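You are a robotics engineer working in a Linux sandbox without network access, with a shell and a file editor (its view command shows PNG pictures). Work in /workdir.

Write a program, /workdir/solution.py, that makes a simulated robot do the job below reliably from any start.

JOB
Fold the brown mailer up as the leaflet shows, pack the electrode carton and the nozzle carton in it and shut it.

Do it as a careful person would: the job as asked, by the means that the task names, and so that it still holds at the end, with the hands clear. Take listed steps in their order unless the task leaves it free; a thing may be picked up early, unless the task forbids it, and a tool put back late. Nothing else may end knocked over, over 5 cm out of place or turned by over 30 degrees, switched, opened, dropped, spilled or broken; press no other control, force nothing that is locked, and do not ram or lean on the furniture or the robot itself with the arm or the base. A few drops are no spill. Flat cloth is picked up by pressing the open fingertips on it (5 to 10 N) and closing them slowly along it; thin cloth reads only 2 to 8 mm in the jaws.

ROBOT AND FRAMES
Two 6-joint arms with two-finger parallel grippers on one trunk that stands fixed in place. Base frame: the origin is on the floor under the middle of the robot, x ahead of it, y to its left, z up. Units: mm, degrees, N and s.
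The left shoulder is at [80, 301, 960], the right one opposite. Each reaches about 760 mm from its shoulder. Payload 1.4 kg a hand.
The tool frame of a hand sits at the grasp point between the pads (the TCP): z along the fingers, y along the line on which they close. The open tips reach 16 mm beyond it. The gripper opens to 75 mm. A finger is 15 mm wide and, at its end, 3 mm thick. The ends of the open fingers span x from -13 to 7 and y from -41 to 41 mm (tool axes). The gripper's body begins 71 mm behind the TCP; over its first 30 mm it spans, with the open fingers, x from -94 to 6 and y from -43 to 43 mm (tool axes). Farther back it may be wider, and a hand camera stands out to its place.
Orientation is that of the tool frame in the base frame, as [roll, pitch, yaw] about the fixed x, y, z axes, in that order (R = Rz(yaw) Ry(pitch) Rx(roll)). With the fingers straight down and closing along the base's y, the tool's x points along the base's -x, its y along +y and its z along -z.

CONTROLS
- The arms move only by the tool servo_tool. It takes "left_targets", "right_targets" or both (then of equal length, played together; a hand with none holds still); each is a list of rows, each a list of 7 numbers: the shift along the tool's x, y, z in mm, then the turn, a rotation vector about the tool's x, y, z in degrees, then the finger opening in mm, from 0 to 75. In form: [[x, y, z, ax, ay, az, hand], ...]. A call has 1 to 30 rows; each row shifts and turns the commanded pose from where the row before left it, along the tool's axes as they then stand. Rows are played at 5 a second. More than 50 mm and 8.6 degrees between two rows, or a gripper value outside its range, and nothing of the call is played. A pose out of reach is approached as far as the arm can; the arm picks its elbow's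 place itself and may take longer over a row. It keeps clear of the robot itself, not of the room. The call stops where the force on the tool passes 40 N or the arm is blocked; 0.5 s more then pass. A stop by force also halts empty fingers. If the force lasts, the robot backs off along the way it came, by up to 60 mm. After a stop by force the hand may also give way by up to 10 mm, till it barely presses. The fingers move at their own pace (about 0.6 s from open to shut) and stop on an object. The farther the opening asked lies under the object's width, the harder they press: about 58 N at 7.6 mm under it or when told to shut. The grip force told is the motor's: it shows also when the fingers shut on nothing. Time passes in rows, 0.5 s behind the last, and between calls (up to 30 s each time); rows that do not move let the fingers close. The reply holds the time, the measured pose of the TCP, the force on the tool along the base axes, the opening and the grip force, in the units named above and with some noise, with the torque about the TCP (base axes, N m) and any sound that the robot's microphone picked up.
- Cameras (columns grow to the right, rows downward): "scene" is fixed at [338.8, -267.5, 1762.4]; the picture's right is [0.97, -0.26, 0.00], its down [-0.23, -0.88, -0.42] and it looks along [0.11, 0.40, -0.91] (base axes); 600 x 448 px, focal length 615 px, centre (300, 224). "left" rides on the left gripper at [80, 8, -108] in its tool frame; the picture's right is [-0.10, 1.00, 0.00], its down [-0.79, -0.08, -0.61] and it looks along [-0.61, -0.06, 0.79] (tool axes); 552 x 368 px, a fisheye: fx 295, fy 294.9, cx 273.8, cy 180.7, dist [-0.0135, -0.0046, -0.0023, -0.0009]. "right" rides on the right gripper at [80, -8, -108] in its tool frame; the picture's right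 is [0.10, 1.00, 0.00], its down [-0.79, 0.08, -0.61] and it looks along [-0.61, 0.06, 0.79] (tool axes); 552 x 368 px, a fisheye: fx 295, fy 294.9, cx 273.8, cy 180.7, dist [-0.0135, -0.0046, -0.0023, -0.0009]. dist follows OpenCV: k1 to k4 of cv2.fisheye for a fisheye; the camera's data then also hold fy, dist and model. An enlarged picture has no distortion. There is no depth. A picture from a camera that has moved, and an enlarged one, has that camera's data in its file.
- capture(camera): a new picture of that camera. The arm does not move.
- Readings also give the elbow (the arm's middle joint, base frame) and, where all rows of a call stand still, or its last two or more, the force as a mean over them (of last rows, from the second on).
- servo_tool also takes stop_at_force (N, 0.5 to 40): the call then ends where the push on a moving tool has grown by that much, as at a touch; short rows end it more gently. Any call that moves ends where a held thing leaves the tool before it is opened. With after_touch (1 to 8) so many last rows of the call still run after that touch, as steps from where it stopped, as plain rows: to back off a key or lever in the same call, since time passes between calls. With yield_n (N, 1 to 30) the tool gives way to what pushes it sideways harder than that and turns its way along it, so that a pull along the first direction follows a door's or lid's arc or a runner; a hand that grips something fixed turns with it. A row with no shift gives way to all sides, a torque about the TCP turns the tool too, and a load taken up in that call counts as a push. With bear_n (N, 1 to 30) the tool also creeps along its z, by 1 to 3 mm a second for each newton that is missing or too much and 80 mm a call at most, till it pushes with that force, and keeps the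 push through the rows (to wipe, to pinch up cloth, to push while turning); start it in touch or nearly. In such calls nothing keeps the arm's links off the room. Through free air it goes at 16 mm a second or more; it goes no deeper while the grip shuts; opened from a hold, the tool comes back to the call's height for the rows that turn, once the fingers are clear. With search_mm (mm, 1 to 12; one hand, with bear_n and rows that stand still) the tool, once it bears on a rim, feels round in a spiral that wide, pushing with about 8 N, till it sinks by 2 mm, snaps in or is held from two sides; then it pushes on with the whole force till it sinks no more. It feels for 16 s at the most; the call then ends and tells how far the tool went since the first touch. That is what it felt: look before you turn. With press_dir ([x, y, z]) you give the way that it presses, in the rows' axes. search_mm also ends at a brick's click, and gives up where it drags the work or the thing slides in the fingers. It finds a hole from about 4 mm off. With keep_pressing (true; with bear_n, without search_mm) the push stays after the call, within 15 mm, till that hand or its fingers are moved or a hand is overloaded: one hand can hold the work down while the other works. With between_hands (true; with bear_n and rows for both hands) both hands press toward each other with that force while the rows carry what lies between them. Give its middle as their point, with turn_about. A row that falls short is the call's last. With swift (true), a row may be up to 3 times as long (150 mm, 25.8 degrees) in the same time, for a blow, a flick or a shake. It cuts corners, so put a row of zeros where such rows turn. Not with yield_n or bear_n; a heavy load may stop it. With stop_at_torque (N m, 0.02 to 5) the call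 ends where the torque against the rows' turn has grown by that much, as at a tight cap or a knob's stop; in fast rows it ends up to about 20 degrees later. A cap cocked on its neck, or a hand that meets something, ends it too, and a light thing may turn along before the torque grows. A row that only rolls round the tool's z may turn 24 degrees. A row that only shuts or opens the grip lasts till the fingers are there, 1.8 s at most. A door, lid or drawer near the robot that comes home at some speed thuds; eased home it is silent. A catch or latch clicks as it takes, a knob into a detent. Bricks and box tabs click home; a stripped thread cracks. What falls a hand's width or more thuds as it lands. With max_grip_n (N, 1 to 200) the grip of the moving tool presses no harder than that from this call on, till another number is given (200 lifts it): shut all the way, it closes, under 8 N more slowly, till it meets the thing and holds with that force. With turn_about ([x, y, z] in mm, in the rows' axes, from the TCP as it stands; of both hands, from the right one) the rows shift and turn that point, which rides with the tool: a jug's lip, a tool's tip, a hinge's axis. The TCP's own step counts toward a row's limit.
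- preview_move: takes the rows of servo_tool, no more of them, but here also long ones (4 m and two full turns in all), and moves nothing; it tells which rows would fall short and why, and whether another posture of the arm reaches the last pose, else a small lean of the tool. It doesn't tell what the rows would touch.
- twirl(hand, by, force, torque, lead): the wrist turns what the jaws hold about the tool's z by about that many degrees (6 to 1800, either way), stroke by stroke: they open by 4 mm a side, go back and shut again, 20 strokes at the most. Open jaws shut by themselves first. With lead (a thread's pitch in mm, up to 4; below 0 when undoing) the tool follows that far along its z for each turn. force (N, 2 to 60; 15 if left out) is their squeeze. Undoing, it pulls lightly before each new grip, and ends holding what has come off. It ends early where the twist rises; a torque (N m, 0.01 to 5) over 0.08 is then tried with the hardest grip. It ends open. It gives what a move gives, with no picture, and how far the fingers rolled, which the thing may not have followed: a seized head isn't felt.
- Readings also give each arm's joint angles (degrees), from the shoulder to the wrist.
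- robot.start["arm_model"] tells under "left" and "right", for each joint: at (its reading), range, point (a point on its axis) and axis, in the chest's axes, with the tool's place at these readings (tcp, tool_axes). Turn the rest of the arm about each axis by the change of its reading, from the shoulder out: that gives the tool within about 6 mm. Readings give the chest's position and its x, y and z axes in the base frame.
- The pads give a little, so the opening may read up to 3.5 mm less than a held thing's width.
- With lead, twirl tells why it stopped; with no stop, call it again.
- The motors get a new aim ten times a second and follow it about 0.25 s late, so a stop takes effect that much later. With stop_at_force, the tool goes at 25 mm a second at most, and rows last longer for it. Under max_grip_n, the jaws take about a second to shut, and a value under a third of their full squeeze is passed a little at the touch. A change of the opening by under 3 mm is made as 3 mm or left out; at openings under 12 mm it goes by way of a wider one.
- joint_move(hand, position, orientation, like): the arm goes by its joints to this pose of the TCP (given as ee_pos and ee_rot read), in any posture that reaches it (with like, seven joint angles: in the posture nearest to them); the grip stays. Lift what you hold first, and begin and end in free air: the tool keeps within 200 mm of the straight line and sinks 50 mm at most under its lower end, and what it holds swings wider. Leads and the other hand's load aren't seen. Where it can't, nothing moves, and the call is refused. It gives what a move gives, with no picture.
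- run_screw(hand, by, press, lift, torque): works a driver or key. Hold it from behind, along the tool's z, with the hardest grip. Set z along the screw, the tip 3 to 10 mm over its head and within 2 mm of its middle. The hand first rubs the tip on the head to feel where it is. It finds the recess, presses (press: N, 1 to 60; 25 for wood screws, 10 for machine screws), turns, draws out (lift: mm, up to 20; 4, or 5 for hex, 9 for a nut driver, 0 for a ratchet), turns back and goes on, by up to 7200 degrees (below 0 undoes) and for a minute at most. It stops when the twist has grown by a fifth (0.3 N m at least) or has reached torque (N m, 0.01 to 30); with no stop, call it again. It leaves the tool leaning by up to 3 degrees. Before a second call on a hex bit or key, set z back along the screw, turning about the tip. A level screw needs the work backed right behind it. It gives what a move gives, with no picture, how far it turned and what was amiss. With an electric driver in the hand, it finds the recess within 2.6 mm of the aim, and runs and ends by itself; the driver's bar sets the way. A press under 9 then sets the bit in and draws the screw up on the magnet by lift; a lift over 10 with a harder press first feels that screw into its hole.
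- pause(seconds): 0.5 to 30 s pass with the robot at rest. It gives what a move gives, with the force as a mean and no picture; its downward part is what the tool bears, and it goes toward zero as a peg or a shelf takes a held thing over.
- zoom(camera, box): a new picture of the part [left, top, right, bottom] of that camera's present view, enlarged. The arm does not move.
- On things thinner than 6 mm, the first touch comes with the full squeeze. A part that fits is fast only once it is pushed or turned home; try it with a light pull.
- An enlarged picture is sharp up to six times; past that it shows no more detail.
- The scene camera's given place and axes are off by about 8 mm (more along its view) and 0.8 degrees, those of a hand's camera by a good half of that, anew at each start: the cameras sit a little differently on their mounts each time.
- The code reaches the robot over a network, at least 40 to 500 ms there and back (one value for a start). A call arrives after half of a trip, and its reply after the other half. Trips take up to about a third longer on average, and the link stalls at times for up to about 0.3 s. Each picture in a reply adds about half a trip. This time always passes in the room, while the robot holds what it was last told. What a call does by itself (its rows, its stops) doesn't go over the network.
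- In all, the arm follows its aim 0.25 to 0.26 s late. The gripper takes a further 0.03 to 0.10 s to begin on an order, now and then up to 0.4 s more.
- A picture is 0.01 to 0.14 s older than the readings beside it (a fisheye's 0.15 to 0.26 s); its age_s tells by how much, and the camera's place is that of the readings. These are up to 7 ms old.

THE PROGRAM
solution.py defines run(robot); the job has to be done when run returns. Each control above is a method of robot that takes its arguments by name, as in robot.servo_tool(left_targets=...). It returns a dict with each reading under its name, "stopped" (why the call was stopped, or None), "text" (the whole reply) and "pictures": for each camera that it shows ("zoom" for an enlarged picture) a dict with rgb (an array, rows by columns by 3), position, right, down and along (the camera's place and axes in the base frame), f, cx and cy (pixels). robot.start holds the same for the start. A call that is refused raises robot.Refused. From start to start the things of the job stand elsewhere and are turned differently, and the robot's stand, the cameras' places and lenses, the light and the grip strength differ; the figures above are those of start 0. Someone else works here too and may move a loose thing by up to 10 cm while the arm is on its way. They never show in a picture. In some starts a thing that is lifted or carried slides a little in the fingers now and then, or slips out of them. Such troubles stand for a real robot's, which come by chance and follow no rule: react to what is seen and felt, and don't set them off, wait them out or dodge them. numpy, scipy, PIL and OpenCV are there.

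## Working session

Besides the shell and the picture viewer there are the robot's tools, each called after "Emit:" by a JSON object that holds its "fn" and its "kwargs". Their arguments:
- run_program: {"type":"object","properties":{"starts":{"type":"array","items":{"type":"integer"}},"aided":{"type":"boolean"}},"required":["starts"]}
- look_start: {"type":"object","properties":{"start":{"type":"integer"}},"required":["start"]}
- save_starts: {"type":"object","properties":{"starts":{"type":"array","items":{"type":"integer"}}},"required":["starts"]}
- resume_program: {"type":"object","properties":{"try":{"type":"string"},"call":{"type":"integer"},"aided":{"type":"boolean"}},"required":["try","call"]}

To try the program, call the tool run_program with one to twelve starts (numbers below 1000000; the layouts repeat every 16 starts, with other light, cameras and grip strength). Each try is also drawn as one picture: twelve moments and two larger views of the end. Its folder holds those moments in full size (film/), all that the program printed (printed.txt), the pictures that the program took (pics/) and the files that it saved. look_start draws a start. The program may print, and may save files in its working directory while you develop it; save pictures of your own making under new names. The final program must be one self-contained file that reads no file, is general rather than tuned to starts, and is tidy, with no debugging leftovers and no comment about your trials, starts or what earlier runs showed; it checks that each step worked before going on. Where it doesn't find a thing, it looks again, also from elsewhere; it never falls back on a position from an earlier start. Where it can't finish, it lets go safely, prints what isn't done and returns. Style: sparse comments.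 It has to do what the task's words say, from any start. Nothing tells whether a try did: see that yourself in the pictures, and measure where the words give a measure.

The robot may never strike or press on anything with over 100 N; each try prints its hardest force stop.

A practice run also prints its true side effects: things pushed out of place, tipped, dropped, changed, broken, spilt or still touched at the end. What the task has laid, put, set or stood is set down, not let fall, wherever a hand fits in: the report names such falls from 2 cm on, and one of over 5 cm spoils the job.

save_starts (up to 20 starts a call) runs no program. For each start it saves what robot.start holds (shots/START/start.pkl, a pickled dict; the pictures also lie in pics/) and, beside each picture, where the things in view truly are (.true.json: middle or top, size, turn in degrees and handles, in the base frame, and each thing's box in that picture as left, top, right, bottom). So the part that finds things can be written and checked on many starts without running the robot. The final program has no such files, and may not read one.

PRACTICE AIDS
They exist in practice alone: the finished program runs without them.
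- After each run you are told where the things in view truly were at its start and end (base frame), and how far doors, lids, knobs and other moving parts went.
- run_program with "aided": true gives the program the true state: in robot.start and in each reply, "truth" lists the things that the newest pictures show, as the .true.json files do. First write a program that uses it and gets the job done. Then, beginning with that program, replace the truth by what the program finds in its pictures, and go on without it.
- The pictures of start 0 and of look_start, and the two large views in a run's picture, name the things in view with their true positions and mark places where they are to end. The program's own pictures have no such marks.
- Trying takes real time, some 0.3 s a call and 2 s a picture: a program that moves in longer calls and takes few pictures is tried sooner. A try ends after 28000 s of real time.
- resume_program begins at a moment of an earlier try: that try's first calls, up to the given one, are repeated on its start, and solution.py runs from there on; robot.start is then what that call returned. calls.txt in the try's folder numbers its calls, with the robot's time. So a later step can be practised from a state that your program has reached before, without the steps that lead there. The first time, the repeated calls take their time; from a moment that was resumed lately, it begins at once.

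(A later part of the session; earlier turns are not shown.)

Emit:
{"fn": "run_program", "kwargs": {"starts": [28,31,33,37,40,32,42,41], "aided": true}}

```text
start 28: the program ran to its end; ended at 350 s after 172 calls; force stops 0; side effects: sp box is still touched; picture: runs/072_start28/film.png
truly, at the start (base frame, mm): brown mailer middle [420.0, 16.0, 741.0], turned -111.0 degrees; electrode carton middle [537.0, 250.0, 748.0], turned -20.0 degrees; brown mailer inside top [424.0, 15.0, 743.0], turned -111.0 degrees; nozzle carton middle [530.0, -272.0, 748.0], turned 27.0 degrees; brown mailer left front ear middle [384.0, 145.0, 741.0], turned to -0.0 degrees (shut 90.0, open 0.0); brown mailer right inner wall middle [355.0, -155.0, 741.0], turned to -0.0 degrees (shut 90.0, open 0.0); brown mailer left inner wall middle [485.0, 187.0, 741.0], turned to -0.0 degrees (shut 90.0, open 0.0); brown mailer left wall top middle [474.0, 157.0, 741.0], turned to -0.0 degrees (shut 90.0, open 0.0); brown mailer right wall top middle [366.0, -125.0, 741.0], turned to -0.0 degrees (shut 90.0, open 0.0); brown mailer left outer wall middle [462.0, 126.0, 741.0], turned to -0.0 degrees (shut 90.0, open 0.0)
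truly, at the end (base frame, mm): brown mailer middle [411.0, -49.0, 741.0], turned -4.0 degrees; electrode carton middle [427.0, 383.0, 748.0], turned -1.0 degrees; brown mailer inside top [411.0, -45.0, 743.0], turned -4.0 degrees; nozzle carton middle [414.0, -390.0, 748.0], turned -1.0 degrees; brown mailer back wall middle [414.0, 5.0, 771.0], turned to 85.6 degrees (shut 90.0, open 0.0); brown mailer front wall middle [405.0, -129.0, 741.0], turned to 0.0 degrees (shut 90.0, open 0.0); brown mailer right front ear middle [513.0, -135.0, 742.0], turned to 0.0 degrees (shut 90.0, open 0.0); brown mailer lid middle [415.0, 16.0, 849.0], turned to -6.0 degrees (shut 90.0, open 0.0); brown mailer right back ear middle [518.0, 11.0, 768.0], turned to -36.3 degrees (shut 90.0, open 0.0); brown mailer right outer wall middle [528.0, -57.0, 742.0], turned to 0.1 degrees (shut 90.0, open 0.0); brown mailer left back ear middle [312.0, 25.0, 768.0], turned to -36.3 degrees (shut 90.0, open 0.0); brown mailer left outer wall middle [293.0, -41.0, 742.0], turned to 0.1 degrees (shut 90.0, open 0.0); brown mailer right lid wing middle [513.0, 10.0, 850.0], turned to 0.3 degrees (shut 90.0, open 0.0); brown mailer left front ear middle [298.0, -121.0, 742.0], turned to 0.1 degrees (shut 90.0, open 0.0); brown mailer right wall top middle [561.0, -59.0, 742.0], turned to 0.6 degrees (shut 90.0, open 0.0); brown mailer left lid wing middle [317.0, 22.0, 850.0], turned to 0.2 degrees (shut 90.0, open 0.0)
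truly, parts that move: brown mailer left front ear turns from 90 (shut) to 0 (open) degrees: -0 at the start, -0 to 0.2 on the way, 0.1 at the end; brown mailer right inner wall turns from 90 (shut) to 0 (open) degrees: -0 at the start, -0 to -0 on the way, -0 at the end; brown mailer left inner wall turns from 90 (shut) to 0 (open) degrees: -0 at the start, -0 to -0 on the way, -0 at the end; brown mailer left wall top turns from 90 (shut) to 0 (open) degrees: -0 at the start, -0 to 1.2 on the way, 0.6 at the end; brown mailer right wall top turns from 90 (shut) to 0 (open) degrees: -0 at the start, -0 to 0.8 on the way, 0.6 at the end; brown mailer left outer wall turns from 90 (shut) to 0 (open) degrees: -0 at the start, -0.2 to 0.1 on the way, 0.1 at the end; brown mailer front wall turns from 90 (shut) to 0 (open) degrees: 0 at the start, 0 to 0.3 on the way, 0 at the end; brown mailer right front ear turns from 90 (shut) to 0 (open) degrees: -0 at the start, -0 to 0.1 on the way, 0 at the end
prepare:110/211s rig.Trouble: the front flap does not come up

start 31: the program ran to its end; ended at 422 s after 186 calls; force stops 0; side effects: sp box is still touched; picture: runs/072_start31/film.png
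truly, at the start (base frame, mm): brown mailer middle [372.0, -27.0, 741.0], turned -117.0 degrees; electrode carton middle [434.0, 260.0, 748.0], turned 56.0 degrees; brown mailer inside top [375.0, -29.0, 743.0], turned -117.0 degrees; nozzle carton middle [359.0, -342.0, 748.0], turned -171.0 degrees; brown mailer left front ear middle [350.0, 104.0, 741.0], turned to -0.0 degrees (shut 90.0, open 0.0); brown mailer front wall middle [300.0, 9.0, 741.0], turned to 0.0 degrees (shut 90.0, open 0.0); brown mailer left outer wall middle [425.0, 78.0, 741.0], turned to -0.0 degrees (shut 90.0, open 0.0); brown mailer left wall top middle [440.0, 107.0, 741.0], turned to -0.0 degrees (shut 90.0, open 0.0); brown mailer left inner wall middle [455.0, 136.0, 741.0], turned to -0.0 degrees (shut 90.0, open 0.0); brown mailer left back ear middle [491.0, 32.0, 741.0], turned to 0.0 degrees (shut 90.0, open 0.0); brown mailer right front ear middle [252.0, -87.0, 741.0], turned to -0.0 degrees (shut 90.0, open 0.0); brown mailer back wall middle [444.0, -64.0, 741.0], turned to -0.0 degrees (shut 90.0, open 0.0); brown mailer right outer wall middle [318.0, -133.0, 741.0], turned to -0.0 degrees (shut 90.0, open 0.0); brown mailer right wall top middle [303.0, -162.0, 741.0], turned to -0.0 degrees (shut 90.0, open 0.0); brown mailer left lid wing middle [560.0, -13.0, 741.0], turned to 0.0 degrees (shut 90.0, open 0.0); brown mailer right back ear middle [394.0, -159.0, 741.0], turned to 0.0 degrees (shut 90.0, open 0.0)
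truly, at the end (base frame, mm): brown mailer middle [384.0, -48.0, 741.0], turned -4.0 degrees; electrode carton middle [413.0, 382.0, 748.0], turned 0.0 degrees; brown mailer inside top [385.0, -45.0, 743.0], turned -4.0 degrees; nozzle carton middle [407.0, -388.0, 748.0], turned 179.0 degrees; brown mailer back wall middle [388.0, 4.0, 771.0], turned to 88.6 degrees (shut 90.0, open 0.0); brown mailer front wall middle [379.0, -129.0, 741.0], turned to 0.0 degrees (shut 90.0, open 0.0); brown mailer right front ear middle [486.0, -135.0, 742.0], turned to 0.0 degrees (shut 90.0, open 0.0); brown mailer lid middle [389.0, 15.0, 849.0], turned to -11.0 degrees (shut 90.0, open 0.0); brown mailer right back ear middle [491.0, 11.0, 769.0], turned to -41.2 degrees (shut 90.0, open 0.0); brown mailer right outer wall middle [502.0, -57.0, 742.0], turned to 0.1 degrees (shut 90.0, open 0.0); brown mailer left back ear middle [288.0, 26.0, 769.0], turned to -41.2 degrees (shut 90.0, open 0.0); brown mailer left outer wall middle [267.0, -40.0, 742.0], turned to 0.0 degrees (shut 90.0, open 0.0); brown mailer right lid wing middle [487.0, 8.0, 849.0], turned to 0.2 degrees (shut 90.0, open 0.0); brown mailer left front ear middle [272.0, -120.0, 742.0], turned to 0.2 degrees (shut 90.0, open 0.0); brown mailer right wall top middle [535.0, -59.0, 742.0], turned to 0.5 degrees (shut 90.0, open 0.0); brown mailer left lid wing middle [291.0, 22.0, 849.0], turned to 0.2 degrees (shut 90.0, open 0.0)
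truly, parts that move: brown mailer left front ear turns from 90 (shut) to 0 (open) degrees: -0 at the start, -0 to 0.2 on the way, 0.2 at the end; brown mailer front wall turns from 90 (shut) to 0 (open) degrees: 0 at the start, 0 to 0.3 on the way, 0 at the end; brown mailer left outer wall turns from 90 (shut) to 0 (open) degrees: -0 at the start, -0.1 to 0.1 on the way, 0 at the end; brown mailer left wall top turns from 90 (shut) to 0 (open) degrees: -0 at the start, -0 to 1.1 on the way, 0.6 at the end; brown mailer left inner wall turns from 90 (shut) to 0 (open) degrees: -0 at the start, -0 to -0 on the way, -0 at the end; brown mailer left back ear turns from 90 (shut) to 0 (open) degrees: 0 at the start, -74.2 to 0.2 on the way, -41.2 at the end; brown mailer right front ear turns from 90 (shut) to 0 (open) degrees: -0 at the start, -0 to -0 on the way, 0 at the end; brown mailer back wall turns from 90 (shut) to 0 (open) degrees: -0 at the start, -0.2 to 159.8 on the way, 88.6 at the end
prepare:123/265s rig.Trouble: the front flap does not come up

start 33: the program ran to its end; ended at 346 s after 178 calls; force stops 0; side effects: sp box is still touched; picture: runs/072_start33/film.png
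truly, at the start (base frame, mm): brown mailer middle [435.0, -82.0, 741.0], turned -62.0 degrees; electrode carton middle [583.0, 248.0, 748.0], turned 35.0 degrees; brown mailer inside top [439.0, -80.0, 743.0], turned -62.0 degrees; nozzle carton middle [577.0, -315.0, 748.0], turned -31.0 degrees; brown mailer left inner wall middle [350.0, 80.0, 741.0], turned to -0.0 degrees (shut 90.0, open 0.0); brown mailer left wall top middle [365.0, 51.0, 741.0], turned to -0.0 degrees (shut 90.0, open 0.0); brown mailer left outer wall middle [380.0, 22.0, 741.0], turned to -0.0 degrees (shut 90.0, open 0.0); brown mailer left front ear middle [315.0, -24.0, 741.0], turned to -0.0 degrees (shut 90.0, open 0.0); brown mailer left back ear middle [456.0, 50.0, 741.0], turned to 0.0 degrees (shut 90.0, open 0.0); brown mailer left lid wing middle [532.0, 80.0, 741.0], turned to 0.0 degrees (shut 90.0, open 0.0); brown mailer front wall middle [364.0, -120.0, 741.0], turned to 0.0 degrees (shut 90.0, open 0.0); brown mailer back wall middle [507.0, -45.0, 741.0], turned to -0.0 degrees (shut 90.0, open 0.0); brown mailer lid middle [577.0, -8.0, 741.0], turned to -0.0 degrees (shut 90.0, open 0.0); brown mailer right front ear middle [415.0, -214.0, 741.0], turned to -0.0 degrees (shut 90.0, open 0.0); brown mailer tuck flap middle [644.0, 28.0, 741.0], turned to -0.0 degrees (shut 90.0, open 0.0); brown mailer right outer wall middle [490.0, -187.0, 741.0], turned to -0.0 degrees (shut 90.0, open 0.0)
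truly, at the end (base frame, mm): brown mailer middle [383.0, -45.0, 741.0], turned -4.0 degrees; electrode carton middle [399.0, 383.0, 748.0], turned -1.0 degrees; brown mailer inside top [383.0, -41.0, 743.0], turned -4.0 degrees; nozzle carton middle [389.0, -388.0, 748.0], turned -1.0 degrees; brown mailer back wall middle [387.0, 10.0, 771.0], turned to 84.1 degrees (shut 90.0, open 0.0); brown mailer front wall middle [377.0, -125.0, 741.0], turned to 0.0 degrees (shut 90.0, open 0.0); brown mailer right front ear middle [484.0, -132.0, 742.0], turned to 0.0 degrees (shut 90.0, open 0.0); brown mailer lid middle [388.0, 19.0, 850.0], turned to -1.5 degrees (shut 90.0, open 0.0); brown mailer right back ear middle [490.0, 16.0, 768.0], turned to -41.0 degrees (shut 90.0, open 0.0); brown mailer right outer wall middle [501.0, -54.0, 742.0], turned to 0.1 degrees (shut 90.0, open 0.0); brown mailer left back ear middle [287.0, 32.0, 768.0], turned to -41.0 degrees (shut 90.0, open 0.0); brown mailer right lid wing middle [486.0, 12.0, 850.0], turned to 0.1 degrees (shut 90.0, open 0.0); brown mailer left outer wall middle [265.0, -36.0, 742.0], turned to 0.0 degrees (shut 90.0, open 0.0); brown mailer right wall top middle [534.0, -56.0, 742.0], turned to -0.0 degrees (shut 90.0, open 0.0); brown mailer left front ear middle [270.0, -116.0, 742.0], turned to 0.2 degrees (shut 90.0, open 0.0); brown mailer left lid wing middle [290.0, 27.0, 850.0], turned to 0.2 degrees (shut 90.0, open 0.0)
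truly, parts that move: brown mailer left inner wall turns from 90 (shut) to 0 (open) degrees: -0 at the start, -0 to -0 on the way, -0 at the end; brown mailer left wall top turns from 90 (shut) to 0 (open) degrees: -0 at the start, -0 to -0 on the way, -0 at the end; brown mailer left outer wall turns from 90 (shut) to 0 (open) degrees: -0 at the start, -0 to 0.1 on the way, 0 at the end; brown mailer left front ear turns from 90 (shut) to 0 (open) degrees: -0 at the start, -0 to 0.3 on the way, 0.2 at the end; brown mailer left back ear turns from 90 (shut) to 0 (open) degrees: 0 at the start, -74.2 to 0.2 on the way, -41 at the end; brown mailer left lid wing turns from 90 (shut) to 0 (open) degrees: 0 at the start, 0 to 0.3 on the way, 0.2 at the end; brown mailer front wall turns from 90 (shut) to 0 (open) degrees: 0 at the start, 0 to 0.2 on the way, 0 at the end; brown mailer back wall turns from 90 (shut) to 0 (open) degrees: -0 at the start, -0.1 to 159.8 on the way, 84.1 at the end
prepare:101/188s rig.Trouble: the front flap does not come up

start 37: the program ran to its end; ended at 420 s after 188 calls; force stops 1, the hardest at 40 N; side effects: sp box is still touched; picture: runs/072_start37/film.png
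truly, at the start (base frame, mm): brown mailer middle [306.0, 29.0, 741.0], turned -108.0 degrees; electrode carton middle [262.0, 405.0, 748.0], turned -146.0 degrees; brown mailer inside top [309.0, 28.0, 743.0], turned -108.0 degrees; nozzle carton middle [319.0, -223.0, 748.0], turned -38.0 degrees; brown mailer left inner wall middle [361.0, 203.0, 741.0], turned to -0.0 degrees (shut 90.0, open 0.0); brown mailer left wall top middle [351.0, 173.0, 741.0], turned to -0.0 degrees (shut 90.0, open 0.0); brown mailer left outer wall middle [341.0, 141.0, 741.0], turned to -0.0 degrees (shut 90.0, open 0.0); brown mailer left front ear middle [262.0, 155.0, 741.0], turned to -0.0 degrees (shut 90.0, open 0.0); brown mailer right back ear middle [349.0, -97.0, 741.0], turned to 0.0 degrees (shut 90.0, open 0.0); brown mailer right outer wall middle [270.0, -84.0, 741.0], turned to -0.0 degrees (shut 90.0, open 0.0); brown mailer left back ear middle [414.0, 107.0, 741.0], turned to 0.0 degrees (shut 90.0, open 0.0); brown mailer right wall top middle [260.0, -115.0, 741.0], turned to -0.0 degrees (shut 90.0, open 0.0); brown mailer right inner wall middle [251.0, -145.0, 741.0], turned to -0.0 degrees (shut 90.0, open 0.0); brown mailer right lid wing middle [429.0, -113.0, 741.0], turned to 0.0 degrees (shut 90.0, open 0.0); brown mailer back wall middle [383.0, 4.0, 741.0], turned to -0.0 degrees (shut 90.0, open 0.0); brown mailer right front ear middle [197.0, -50.0, 741.0], turned to -0.0 degrees (shut 90.0, open 0.0)
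truly, at the end (base frame, mm): brown mailer middle [318.0, -42.0, 741.0], turned -4.0 degrees; electrode carton middle [416.0, 377.0, 748.0], turned -180.0 degrees; brown mailer inside top [318.0, -38.0, 743.0], turned -4.0 degrees; nozzle carton middle [402.0, -394.0, 748.0], turned -1.0 degrees; brown mailer back wall middle [322.0, 12.0, 771.0], turned to 84.6 degrees (shut 90.0, open 0.0); brown mailer front wall middle [313.0, -123.0, 741.0], turned to -0.0 degrees (shut 90.0, open 0.0); brown mailer right front ear middle [420.0, -129.0, 742.0], turned to 0.3 degrees (shut 90.0, open 0.0); brown mailer lid middle [323.0, 26.0, 849.0], turned to -8.2 degrees (shut 90.0, open 0.0); brown mailer right back ear middle [424.0, 19.0, 768.0], turned to -40.8 degrees (shut 90.0, open 0.0); brown mailer right outer wall middle [436.0, -50.0, 742.0], turned to 0.1 degrees (shut 90.0, open 0.0); brown mailer left back ear middle [221.0, 33.0, 768.0], turned to -40.8 degrees (shut 90.0, open 0.0); brown mailer left outer wall middle [200.0, -35.0, 742.0], turned to 0.0 degrees (shut 90.0, open 0.0); brown mailer right lid wing middle [421.0, 20.0, 849.0], turned to 0.5 degrees (shut 90.0, open 0.0); brown mailer left front ear middle [206.0, -115.0, 742.0], turned to 0.3 degrees (shut 90.0, open 0.0); brown mailer left lid wing middle [225.0, 33.0, 849.0], turned to 0.3 degrees (shut 90.0, open 0.0); brown mailer right wall top middle [469.0, -52.0, 742.0], turned to 0.9 degrees (shut 90.0, open 0.0)
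truly, parts that move: brown mailer left inner wall turns from 90 (shut) to 0 (open) degrees: -0 at the start, -0.1 to -0 on the way, -0.1 at the end; brown mailer left wall top turns from 90 (shut) to 0 (open) degrees: -0 at the start, -0.1 to -0 on the way, -0.1 at the end; brown mailer left outer wall turns from 90 (shut) to 0 (open) degrees: -0 at the start, -0 to 0.2 on the way, 0 at the end; brown mailer left front ear turns from 90 (shut) to 0 (open) degrees: -0 at the start, -0 to 0.3 on the way, 0.3 at the end; brown mailer right back ear turns from 90 (shut) to 0 (open) degrees: 0 at the start, -73.6 to 0.3 on the way, -40.8 at the end; brown mailer right outer wall turns from 90 (shut) to 0 (open) degrees: -0 at the start, -0.1 to 0.1 on the way, 0.1 at the end; brown mailer left back ear turns from 90 (shut) to 0 (open) degrees: 0 at the start, -73.6 to 0.3 on the way, -40.8 at the end; brown mailer right wall top turns from 90 (shut) to 0 (open) degrees: -0 at the start, -0 to 1.2 on the way, 0.9 at the end
prepare:118/249s rig.Trouble: the front flap does not come up

start 40: the program ran to its end; ended at 358 s after 180 calls; force stops 1, the hardest at 40 N; side effects: sp box is still touched; picture: runs/072_start40/film.png
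truly, at the start (base frame, mm): brown mailer middle [318.0, 148.0, 741.0], turned 63.0 degrees; electrode carton middle [507.0, 399.0, 748.0], turned 170.0 degrees; brown mailer inside top [315.0, 150.0, 743.0], turned 63.0 degrees; nozzle carton middle [441.0, -290.0, 748.0], turned 6.0 degrees; brown mailer right lid wing middle [219.0, 308.0, 741.0], turned to 0.0 degrees (shut 90.0, open 0.0); brown mailer right back ear middle [296.0, 279.0, 741.0], turned to 0.0 degrees (shut 90.0, open 0.0); brown mailer right inner wall middle [401.0, 311.0, 741.0], turned to -0.0 degrees (shut 90.0, open 0.0); brown mailer right wall top middle [386.0, 282.0, 741.0], turned to -0.0 degrees (shut 90.0, open 0.0); brown mailer lid middle [175.0, 220.0, 741.0], turned to -0.0 degrees (shut 90.0, open 0.0); brown mailer right outer wall middle [372.0, 253.0, 741.0], turned to -0.0 degrees (shut 90.0, open 0.0); brown mailer back wall middle [246.0, 184.0, 741.0], turned to -0.0 degrees (shut 90.0, open 0.0)
truly, at the end (base frame, mm): brown mailer middle [341.0, -28.0, 741.0], turned 3.0 degrees; electrode carton middle [455.0, 392.0, 748.0], turned -178.0 degrees; brown mailer inside top [341.0, -24.0, 743.0], turned 3.0 degrees; nozzle carton middle [412.0, -382.0, 748.0], turned 1.0 degrees; brown mailer back wall middle [338.0, 26.0, 771.0], turned to 84.2 degrees (shut 90.0, open 0.0); brown mailer front wall middle [345.0, -109.0, 742.0], turned to 0.4 degrees (shut 90.0, open 0.0); brown mailer right front ear middle [452.0, -103.0, 742.0], turned to 0.3 degrees (shut 90.0, open 0.0); brown mailer lid middle [338.0, 35.0, 850.0], turned to -1.6 degrees (shut 90.0, open 0.0); brown mailer right back ear middle [439.0, 45.0, 768.0], turned to -40.5 degrees (shut 90.0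, open 0.0); brown mailer right outer wall middle [459.0, -23.0, 742.0], turned to 0.1 degrees (shut 90.0, open 0.0); brown mailer left back ear middle [236.0, 36.0, 768.0], turned to -40.5 degrees (shut 90.0, open 0.0); brown mailer left outer wall middle [223.0, -34.0, 742.0], turned to 0.0 degrees (shut 90.0, open 0.0); brown mailer right lid wing middle [436.0, 40.0, 850.0], turned to 0.5 degrees (shut 90.0, open 0.0); brown mailer left front ear middle [237.0, -113.0, 742.0], turned to 0.2 degrees (shut 90.0, open 0.0); brown mailer right wall top middle [491.0, -21.0, 742.0], turned to 0.4 degrees (shut 90.0, open 0.0); brown mailer left lid wing middle [239.0, 30.0, 850.0], turned to 0.6 degrees (shut 90.0, open 0.0)
truly, parts that move: brown mailer right lid wing turns from 90 (shut) to 0 (open) degrees: 0 at the start, 0 to 0.6 on the way, 0.5 at the end; brown mailer right back ear turns from 90 (shut) to 0 (open) degrees: 0 at the start, -73.4 to 0.4 on the way, -40.5 at the end; brown mailer right inner wall turns from 90 (shut) to 0 (open) degrees: -0 at the start, -0 to -0 on the way, -0 at the end; brown mailer right wall top turns from 90 (shut) to 0 (open) degrees: -0 at the start, -0 to 1.2 on the way, 0.4 at the end; brown mailer lid turns from 90 (shut) to 0 (open) degrees: -0 at the start, -25.7 to 48.3 on the way, -1.6 at the end; brown mailer right outer wall turns from 90 (shut) to 0 (open) degrees: -0 at the start, -0.1 to 0.1 on the way, 0.1 at the end; brown mailer back wall turns from 90 (shut) to 0 (open) degrees: -0 at the start, -0.1 to 159.6 on the way, 84.2 at the end; brown mailer right front ear turns from 90 (shut) to 0 (open) degrees: -0 at the start, -0 to 0.3 on the way, 0.3 at the end
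prepare:89/169s rig.Trouble: the front flap does not come up

start 32: the program ran to its end; ended at 405 s after 209 calls; force stops 0; side effects: sp box is still touched; sp box lid is still touched; picture: runs/072_start32/film.png
truly, at the start (base frame, mm): brown mailer middle [453.0, 150.0, 741.0], turned -125.0 degrees; electrode carton middle [400.0, 385.0, 748.0], turned -27.0 degrees; brown mailer inside top [456.0, 147.0, 743.0], turned -125.0 degrees; nozzle carton middle [399.0, -64.0, 748.0], turned 71.0 degrees; brown mailer front wall middle [387.0, 196.0, 741.0], turned to 0.0 degrees (shut 90.0, open 0.0); brown mailer left front ear middle [449.0, 283.0, 741.0], turned to -0.0 degrees (shut 90.0, open 0.0); brown mailer right front ear middle [326.0, 107.0, 741.0], turned to -0.0 degrees (shut 90.0, open 0.0); brown mailer left outer wall middle [520.0, 246.0, 741.0], turned to -0.0 degrees (shut 90.0, open 0.0); brown mailer right outer wall middle [385.0, 53.0, 741.0], turned to -0.0 degrees (shut 90.0, open 0.0); brown mailer left wall top middle [539.0, 273.0, 741.0], turned to -0.0 degrees (shut 90.0, open 0.0); brown mailer right wall top middle [366.0, 26.0, 741.0], turned to -0.0 degrees (shut 90.0, open 0.0); brown mailer left inner wall middle [557.0, 299.0, 741.0], turned to -0.0 degrees (shut 90.0, open 0.0); brown mailer right inner wall middle [348.0, 0.0, 741.0], turned to -0.0 degrees (shut 90.0, open 0.0); brown mailer back wall middle [519.0, 103.0, 741.0], turned to -0.0 degrees (shut 90.0, open 0.0); brown mailer left back ear middle [580.0, 192.0, 741.0], turned to 0.0 degrees (shut 90.0, open 0.0); brown mailer right back ear middle [457.0, 16.0, 741.0], turned to 0.0 degrees (shut 90.0, open 0.0)
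truly, at the end (base frame, mm): brown mailer middle [382.0, -41.0, 741.0], turned -3.0 degrees; electrode carton middle [401.0, 380.0, 748.0], turned -1.0 degrees; brown mailer inside top [382.0, -37.0, 743.0], turned -3.0 degrees; nozzle carton middle [396.0, -392.0, 748.0], turned 0.0 degrees; brown mailer back wall middle [385.0, 14.0, 771.0], turned to 84.0 degrees (shut 90.0, open 0.0); brown mailer front wall middle [378.0, -122.0, 742.0], turned to 0.1 degrees (shut 90.0, open 0.0); brown mailer right front ear middle [485.0, -126.0, 742.0], turned to 0.1 degrees (shut 90.0, open 0.0); brown mailer lid middle [385.0, 23.0, 850.0], turned to -1.5 degrees (shut 90.0, open 0.0); brown mailer right back ear middle [487.0, 23.0, 768.0], turned to -40.7 degrees (shut 90.0, open 0.0); brown mailer right outer wall middle [500.0, -47.0, 742.0], turned to 0.0 degrees (shut 90.0, open 0.0); brown mailer left back ear middle [284.0, 33.0, 768.0], turned to -40.7 degrees (shut 90.0, open 0.0); brown mailer left outer wall middle [264.0, -35.0, 741.0], turned to -0.5 degrees (shut 90.0, open 0.0); brown mailer right lid wing middle [484.0, 18.0, 850.0], turned to 0.2 degrees (shut 90.0, open 0.0); brown mailer right wall top middle [533.0, -49.0, 742.0], turned to 0.6 degrees (shut 90.0, open 0.0); brown mailer left front ear middle [271.0, -115.0, 742.0], turned to 0.1 degrees (shut 90.0, open 0.0); brown mailer left lid wing middle [287.0, 28.0, 850.0], turned to 0.2 degrees (shut 90.0, open 0.0)
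truly, parts that move: brown mailer front wall turns from 90 (shut) to 0 (open) degrees: 0 at the start, 0 to 0.3 on the way, 0.1 at the end; brown mailer left front ear turns from 90 (shut) to 0 (open) degrees: -0 at the start, -0 to 0.2 on the way, 0.1 at the end; brown mailer right front ear turns from 90 (shut) to 0 (open) degrees: -0 at the start, -0.2 to 0.2 on the way, 0.1 at the end; brown mailer left outer wall turns from 90 (shut) to 0 (open) degrees: -0 at the start, -0.5 to -0 on the way, -0.5 at the end; brown mailer right outer wall turns from 90 (shut) to 0 (open) degrees: -0 at the start, -0.1 to 0.1 on the way, 0 at the end; brown mailer left wall top turns from 90 (shut) to 0 (open) degrees: -0 at the start, -0 to 0.6 on the way, 0.4 at the end; brown mailer right wall top turns from 90 (shut) to 0 (open) degrees: -0 at the start, -0 to 0.9 on the way, 0.6 at the end; brown mailer left inner wall turns from 90 (shut) to 0 (open) degrees: -0 at the start, -0 to -0 on the way, -0 at the end
prepare:125/228s rig.Trouble: the front flap does not come up

start 42: the program ran to its end; ended at 438 s after 195 calls; force stops 0; side effects: sp box is still touched; picture: runs/072_start42/film.png
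truly, at the start (base frame, mm): brown mailer middle [491.0, 46.0, 741.0], turned -165.0 degrees; electrode carton middle [453.0, 341.0, 748.0], turned -15.0 degrees; brown mailer inside top [492.0, 43.0, 743.0], turned -165.0 degrees; nozzle carton middle [451.0, -252.0, 748.0], turned 61.0 degrees; brown mailer right lid wing middle [437.0, -134.0, 741.0], turned to 0.0 degrees (shut 90.0, open 0.0); brown mailer tuck flap middle [551.0, -182.0, 741.0], turned to -0.0 degrees (shut 90.0, open 0.0)
truly, at the end (base frame, mm): brown mailer middle [395.0, -52.0, 741.0], turned -3.0 degrees; electrode carton middle [408.0, 378.0, 748.0], turned -1.0 degrees; brown mailer inside top [395.0, -48.0, 743.0], turned -3.0 degrees; nozzle carton middle [399.0, -395.0, 748.0], turned -1.0 degrees; brown mailer back wall middle [397.0, 2.0, 771.0], turned to 85.3 degrees (shut 90.0, open 0.0); brown mailer front wall middle [391.0, -132.0, 741.0], turned to 0.0 degrees (shut 90.0, open 0.0); brown mailer right front ear middle [498.0, -136.0, 742.0], turned to 0.1 degrees (shut 90.0, open 0.0); brown mailer right back ear middle [500.0, 12.0, 768.0], turned to -41.9 degrees (shut 90.0, open 0.0); brown mailer lid middle [398.0, 10.0, 850.0], turned to -1.6 degrees (shut 90.0, open 0.0); brown mailer right outer wall middle [513.0, -57.0, 742.0], turned to 0.1 degrees (shut 90.0, open 0.0); brown mailer left back ear middle [296.0, 22.0, 768.0], turned to -41.9 degrees (shut 90.0, open 0.0); brown mailer right lid wing middle [496.0, 5.0, 850.0], turned to 0.4 degrees (shut 90.0, open 0.0); brown mailer left outer wall middle [277.0, -46.0, 741.0], turned to -0.3 degrees (shut 90.0, open 0.0); brown mailer right wall top middle [546.0, -59.0, 742.0], turned to 0.6 degrees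 (shut 90.0, open 0.0); brown mailer left front ear middle [284.0, -126.0, 742.0], turned to 0.3 degrees (shut 90.0, open 0.0); brown mailer left lid wing middle [299.0, 14.0, 850.0], turned to 0.3 degrees (shut 90.0, open 0.0)
truly, parts that move: brown mailer right lid wing turns from 90 (shut) to 0 (open) degrees: 0 at the start, 0 to 0.4 on the way, 0.4 at the end; brown mailer tuck flap turns from 90 (shut) to 0 (open) degrees: -0 at the start, -0 to 2 on the way, 0.6 at the end; brown mailer right front ear turns from 90 (shut) to 0 (open) degrees: -0 at the start, -0.1 to 0.1 on the way, 0.1 at the end; brown mailer right outer wall turns from 90 (shut) to 0 (open) degrees: -0 at the start, -0.1 to 0.1 on the way, 0.1 at the end; brown mailer right wall top turns from 90 (shut) to 0 (open) degrees: -0 at the start, -0 to 1.2 on the way, 0.6 at the end; brown mailer right inner wall turns from 90 (shut) to 0 (open) degrees: -0 at the start, -0 to -0 on the way, -0 at the end; brown mailer front wall turns from 90 (shut) to 0 (open) degrees: 0 at the start, 0 to 0.3 on the way, 0 at the end; brown mailer right back ear turns from 90 (shut) to 0 (open) degrees: 0 at the start, -75.3 to 0.2 on the way, -41.9 at the end
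prepare:133/280s rig.Trouble: the front flap does not come up

start 41: the program ran to its end; ended at 382 s after 173 calls; force stops 1, the hardest at 40 N; side effects: sp box is still touched; picture: runs/072_start41/film.png
truly, at the start (base frame, mm): brown mailer middle [399.0, -125.0, 741.0], turned -9.0 degrees; electrode carton middle [424.0, 269.0, 748.0], turned 83.0 degrees; brown mailer inside top [400.0, -121.0, 743.0], turned -9.0 degrees; nozzle carton middle [288.0, -336.0, 748.0], turned -141.0 degrees; brown mailer left front ear middle [281.0, -187.0, 741.0], turned to -0.0 degrees (shut 90.0, open 0.0); brown mailer front wall middle [386.0, -204.0, 741.0], turned to 0.0 degrees (shut 90.0, open 0.0); brown mailer left outer wall middle [282.0, -106.0, 741.0], turned to -0.0 degrees (shut 90.0, open 0.0); brown mailer left wall top middle [250.0, -101.0, 741.0], turned to -0.0 degrees (shut 90.0, open 0.0); brown mailer left inner wall middle [218.0, -96.0, 741.0], turned to -0.0 degrees (shut 90.0, open 0.0); brown mailer right front ear middle [493.0, -220.0, 741.0], turned to -0.0 degrees (shut 90.0, open 0.0); brown mailer left back ear middle [305.0, -29.0, 741.0], turned to 0.0 degrees (shut 90.0, open 0.0); brown mailer back wall middle [412.0, -45.0, 741.0], turned to -0.0 degrees (shut 90.0, open 0.0); brown mailer right outer wall middle [516.0, -143.0, 741.0], turned to -0.0 degrees (shut 90.0, open 0.0); brown mailer right wall top middle [548.0, -148.0, 741.0], turned to -0.0 degrees (shut 90.0, open 0.0); brown mailer right back ear middle [518.0, -63.0, 741.0], turned to 0.0 degrees (shut 90.0, open 0.0); brown mailer right inner wall middle [580.0, -153.0, 741.0], turned to -0.0 degrees (shut 90.0, open 0.0)
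truly, at the end (base frame, mm): brown mailer middle [336.0, -47.0, 741.0], turned -3.0 degrees; electrode carton middle [404.0, 384.0, 748.0], turned 1.0 degrees; brown mailer inside top [336.0, -43.0, 743.0], turned -3.0 degrees; nozzle carton middle [400.0, -385.0, 748.0], turned -179.0 degrees; brown mailer back wall middle [339.0, 7.0, 771.0], turned to 86.7 degrees (shut 90.0, open 0.0); brown mailer front wall middle [331.0, -127.0, 741.0], turned to 0.0 degrees (shut 90.0, open 0.0); brown mailer lid middle [339.0, 20.0, 849.0], turned to -10.2 degrees (shut 90.0, open 0.0); brown mailer right front ear middle [439.0, -132.0, 742.0], turned to 0.4 degrees (shut 90.0, open 0.0); brown mailer right back ear middle [441.0, 16.0, 769.0], turned to -41.0 degrees (shut 90.0, open 0.0); brown mailer right outer wall middle [453.0, -53.0, 742.0], turned to 0.1 degrees (shut 90.0, open 0.0); brown mailer left back ear middle [238.0, 27.0, 769.0], turned to -41.0 degrees (shut 90.0, open 0.0); brown mailer left outer wall middle [218.0, -40.0, 742.0], turned to 0.0 degrees (shut 90.0, open 0.0); brown mailer right lid wing middle [438.0, 15.0, 849.0], turned to -1.2 degrees (shut 90.0, open 0.0); brown mailer left front ear middle [224.0, -120.0, 742.0], turned to 0.1 degrees (shut 90.0, open 0.0); brown mailer right wall top middle [486.0, -55.0, 742.0], turned to -0.1 degrees (shut 90.0, open 0.0); brown mailer left lid wing middle [241.0, 25.0, 849.0], turned to 0.7 degrees (shut 90.0, open 0.0)
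truly, parts that move: brown mailer left front ear turns from 90 (shut) to 0 (open) degrees: -0 at the start, -0 to 0.1 on the way, 0.1 at the end; brown mailer front wall turns from 90 (shut) to 0 (open) degrees: 0 at the start, 0 to 0.4 on the way, 0 at the end; brown mailer left outer wall turns from 90 (shut) to 0 (open) degrees: -0 at the start, -0 to 0.2 on the way, 0 at the end; brown mailer left wall top turns from 90 (shut) to 0 (open) degrees: -0 at the start, -0 to -0 on the way, -0 at the end; brown mailer left inner wall turns from 90 (shut) to 0 (open) degrees: -0 at the start, -0 to -0 on the way, -0 at the end; brown mailer right front ear turns from 90 (shut) to 0 (open) degrees: -0 at the start, -0 to 0.5 on the way, 0.4 at the end; brown mailer left back ear turns from 90 (shut) to 0 (open) degrees: 0 at the start, -74.1 to 0.7 on the way, -41 at the end; brown mailer back wall turns from 90 (shut) to 0 (open) degrees: -0 at the start, -0.1 to 159.8 on the way, 86.7 at the end
prepare:82/177s rig.Trouble: the front flap does not come up
```

```bash
cd /workdir; ls; wc -l src/*.py dev/*.py; ls runs | tail -30
```

```text
dev
geo.py
mont.py
old
pics
rect.py
runs
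shots
solution.py
src
src_0150
start0
v
   369 src/bench.py
    49 src/cam.py
   116 src/eyes.py
   420 src/fold.py
   135 src/kin.py
   233 src/rig.py
   309 src/see.py
   152 src/shapes.py
    32 dev/blank.py
    20 dev/calib0.py
     8 dev/data.py
    14 dev/draw.py
    42 dev/dry.py
    48 dev/dry2.py
    34 dev/feas.py
     8 dev/hist.py
     7 dev/hist2.py
   103 dev/lab.py
    24 dev/looks.py
    11 dev/o_ear.py
     9 dev/o_ear2.py
    20 dev/o_tuck.py
    25 dev/o_wing.py
    11 dev/o_wing2.py
     8 dev/o_wing3.py
    19 dev/opt.py
    54 dev/t_cal.py
    29 dev/t_cal2.py
    40 dev/t_cal3.py
    39 dev/t_cal4.py
    57 dev/t_cal5.py
    50 dev/t_cal6.py
    13 dev/t_col.py
    17 dev/t_eyes.py
    16 dev/t_hv.py
    26 dev/t_lens.py
    27 dev/t_res.py
    17 dev/t_set.py
    12 dev/t_tip.py
  2623 total
064_start26
064_start27
065_start28
065_start29
065_start30
065_start31
065_start32
065_start33
066_start28
066_start30
066_start31
066_start37
067_start28
067_start30
067_start31
067_start33
067_start37
067_start40
068_start33
069_start33
070_start33
071_start33
072_start28
072_start31
072_start32
072_start33
072_start37
072_start40
072_start41
072_start42
```

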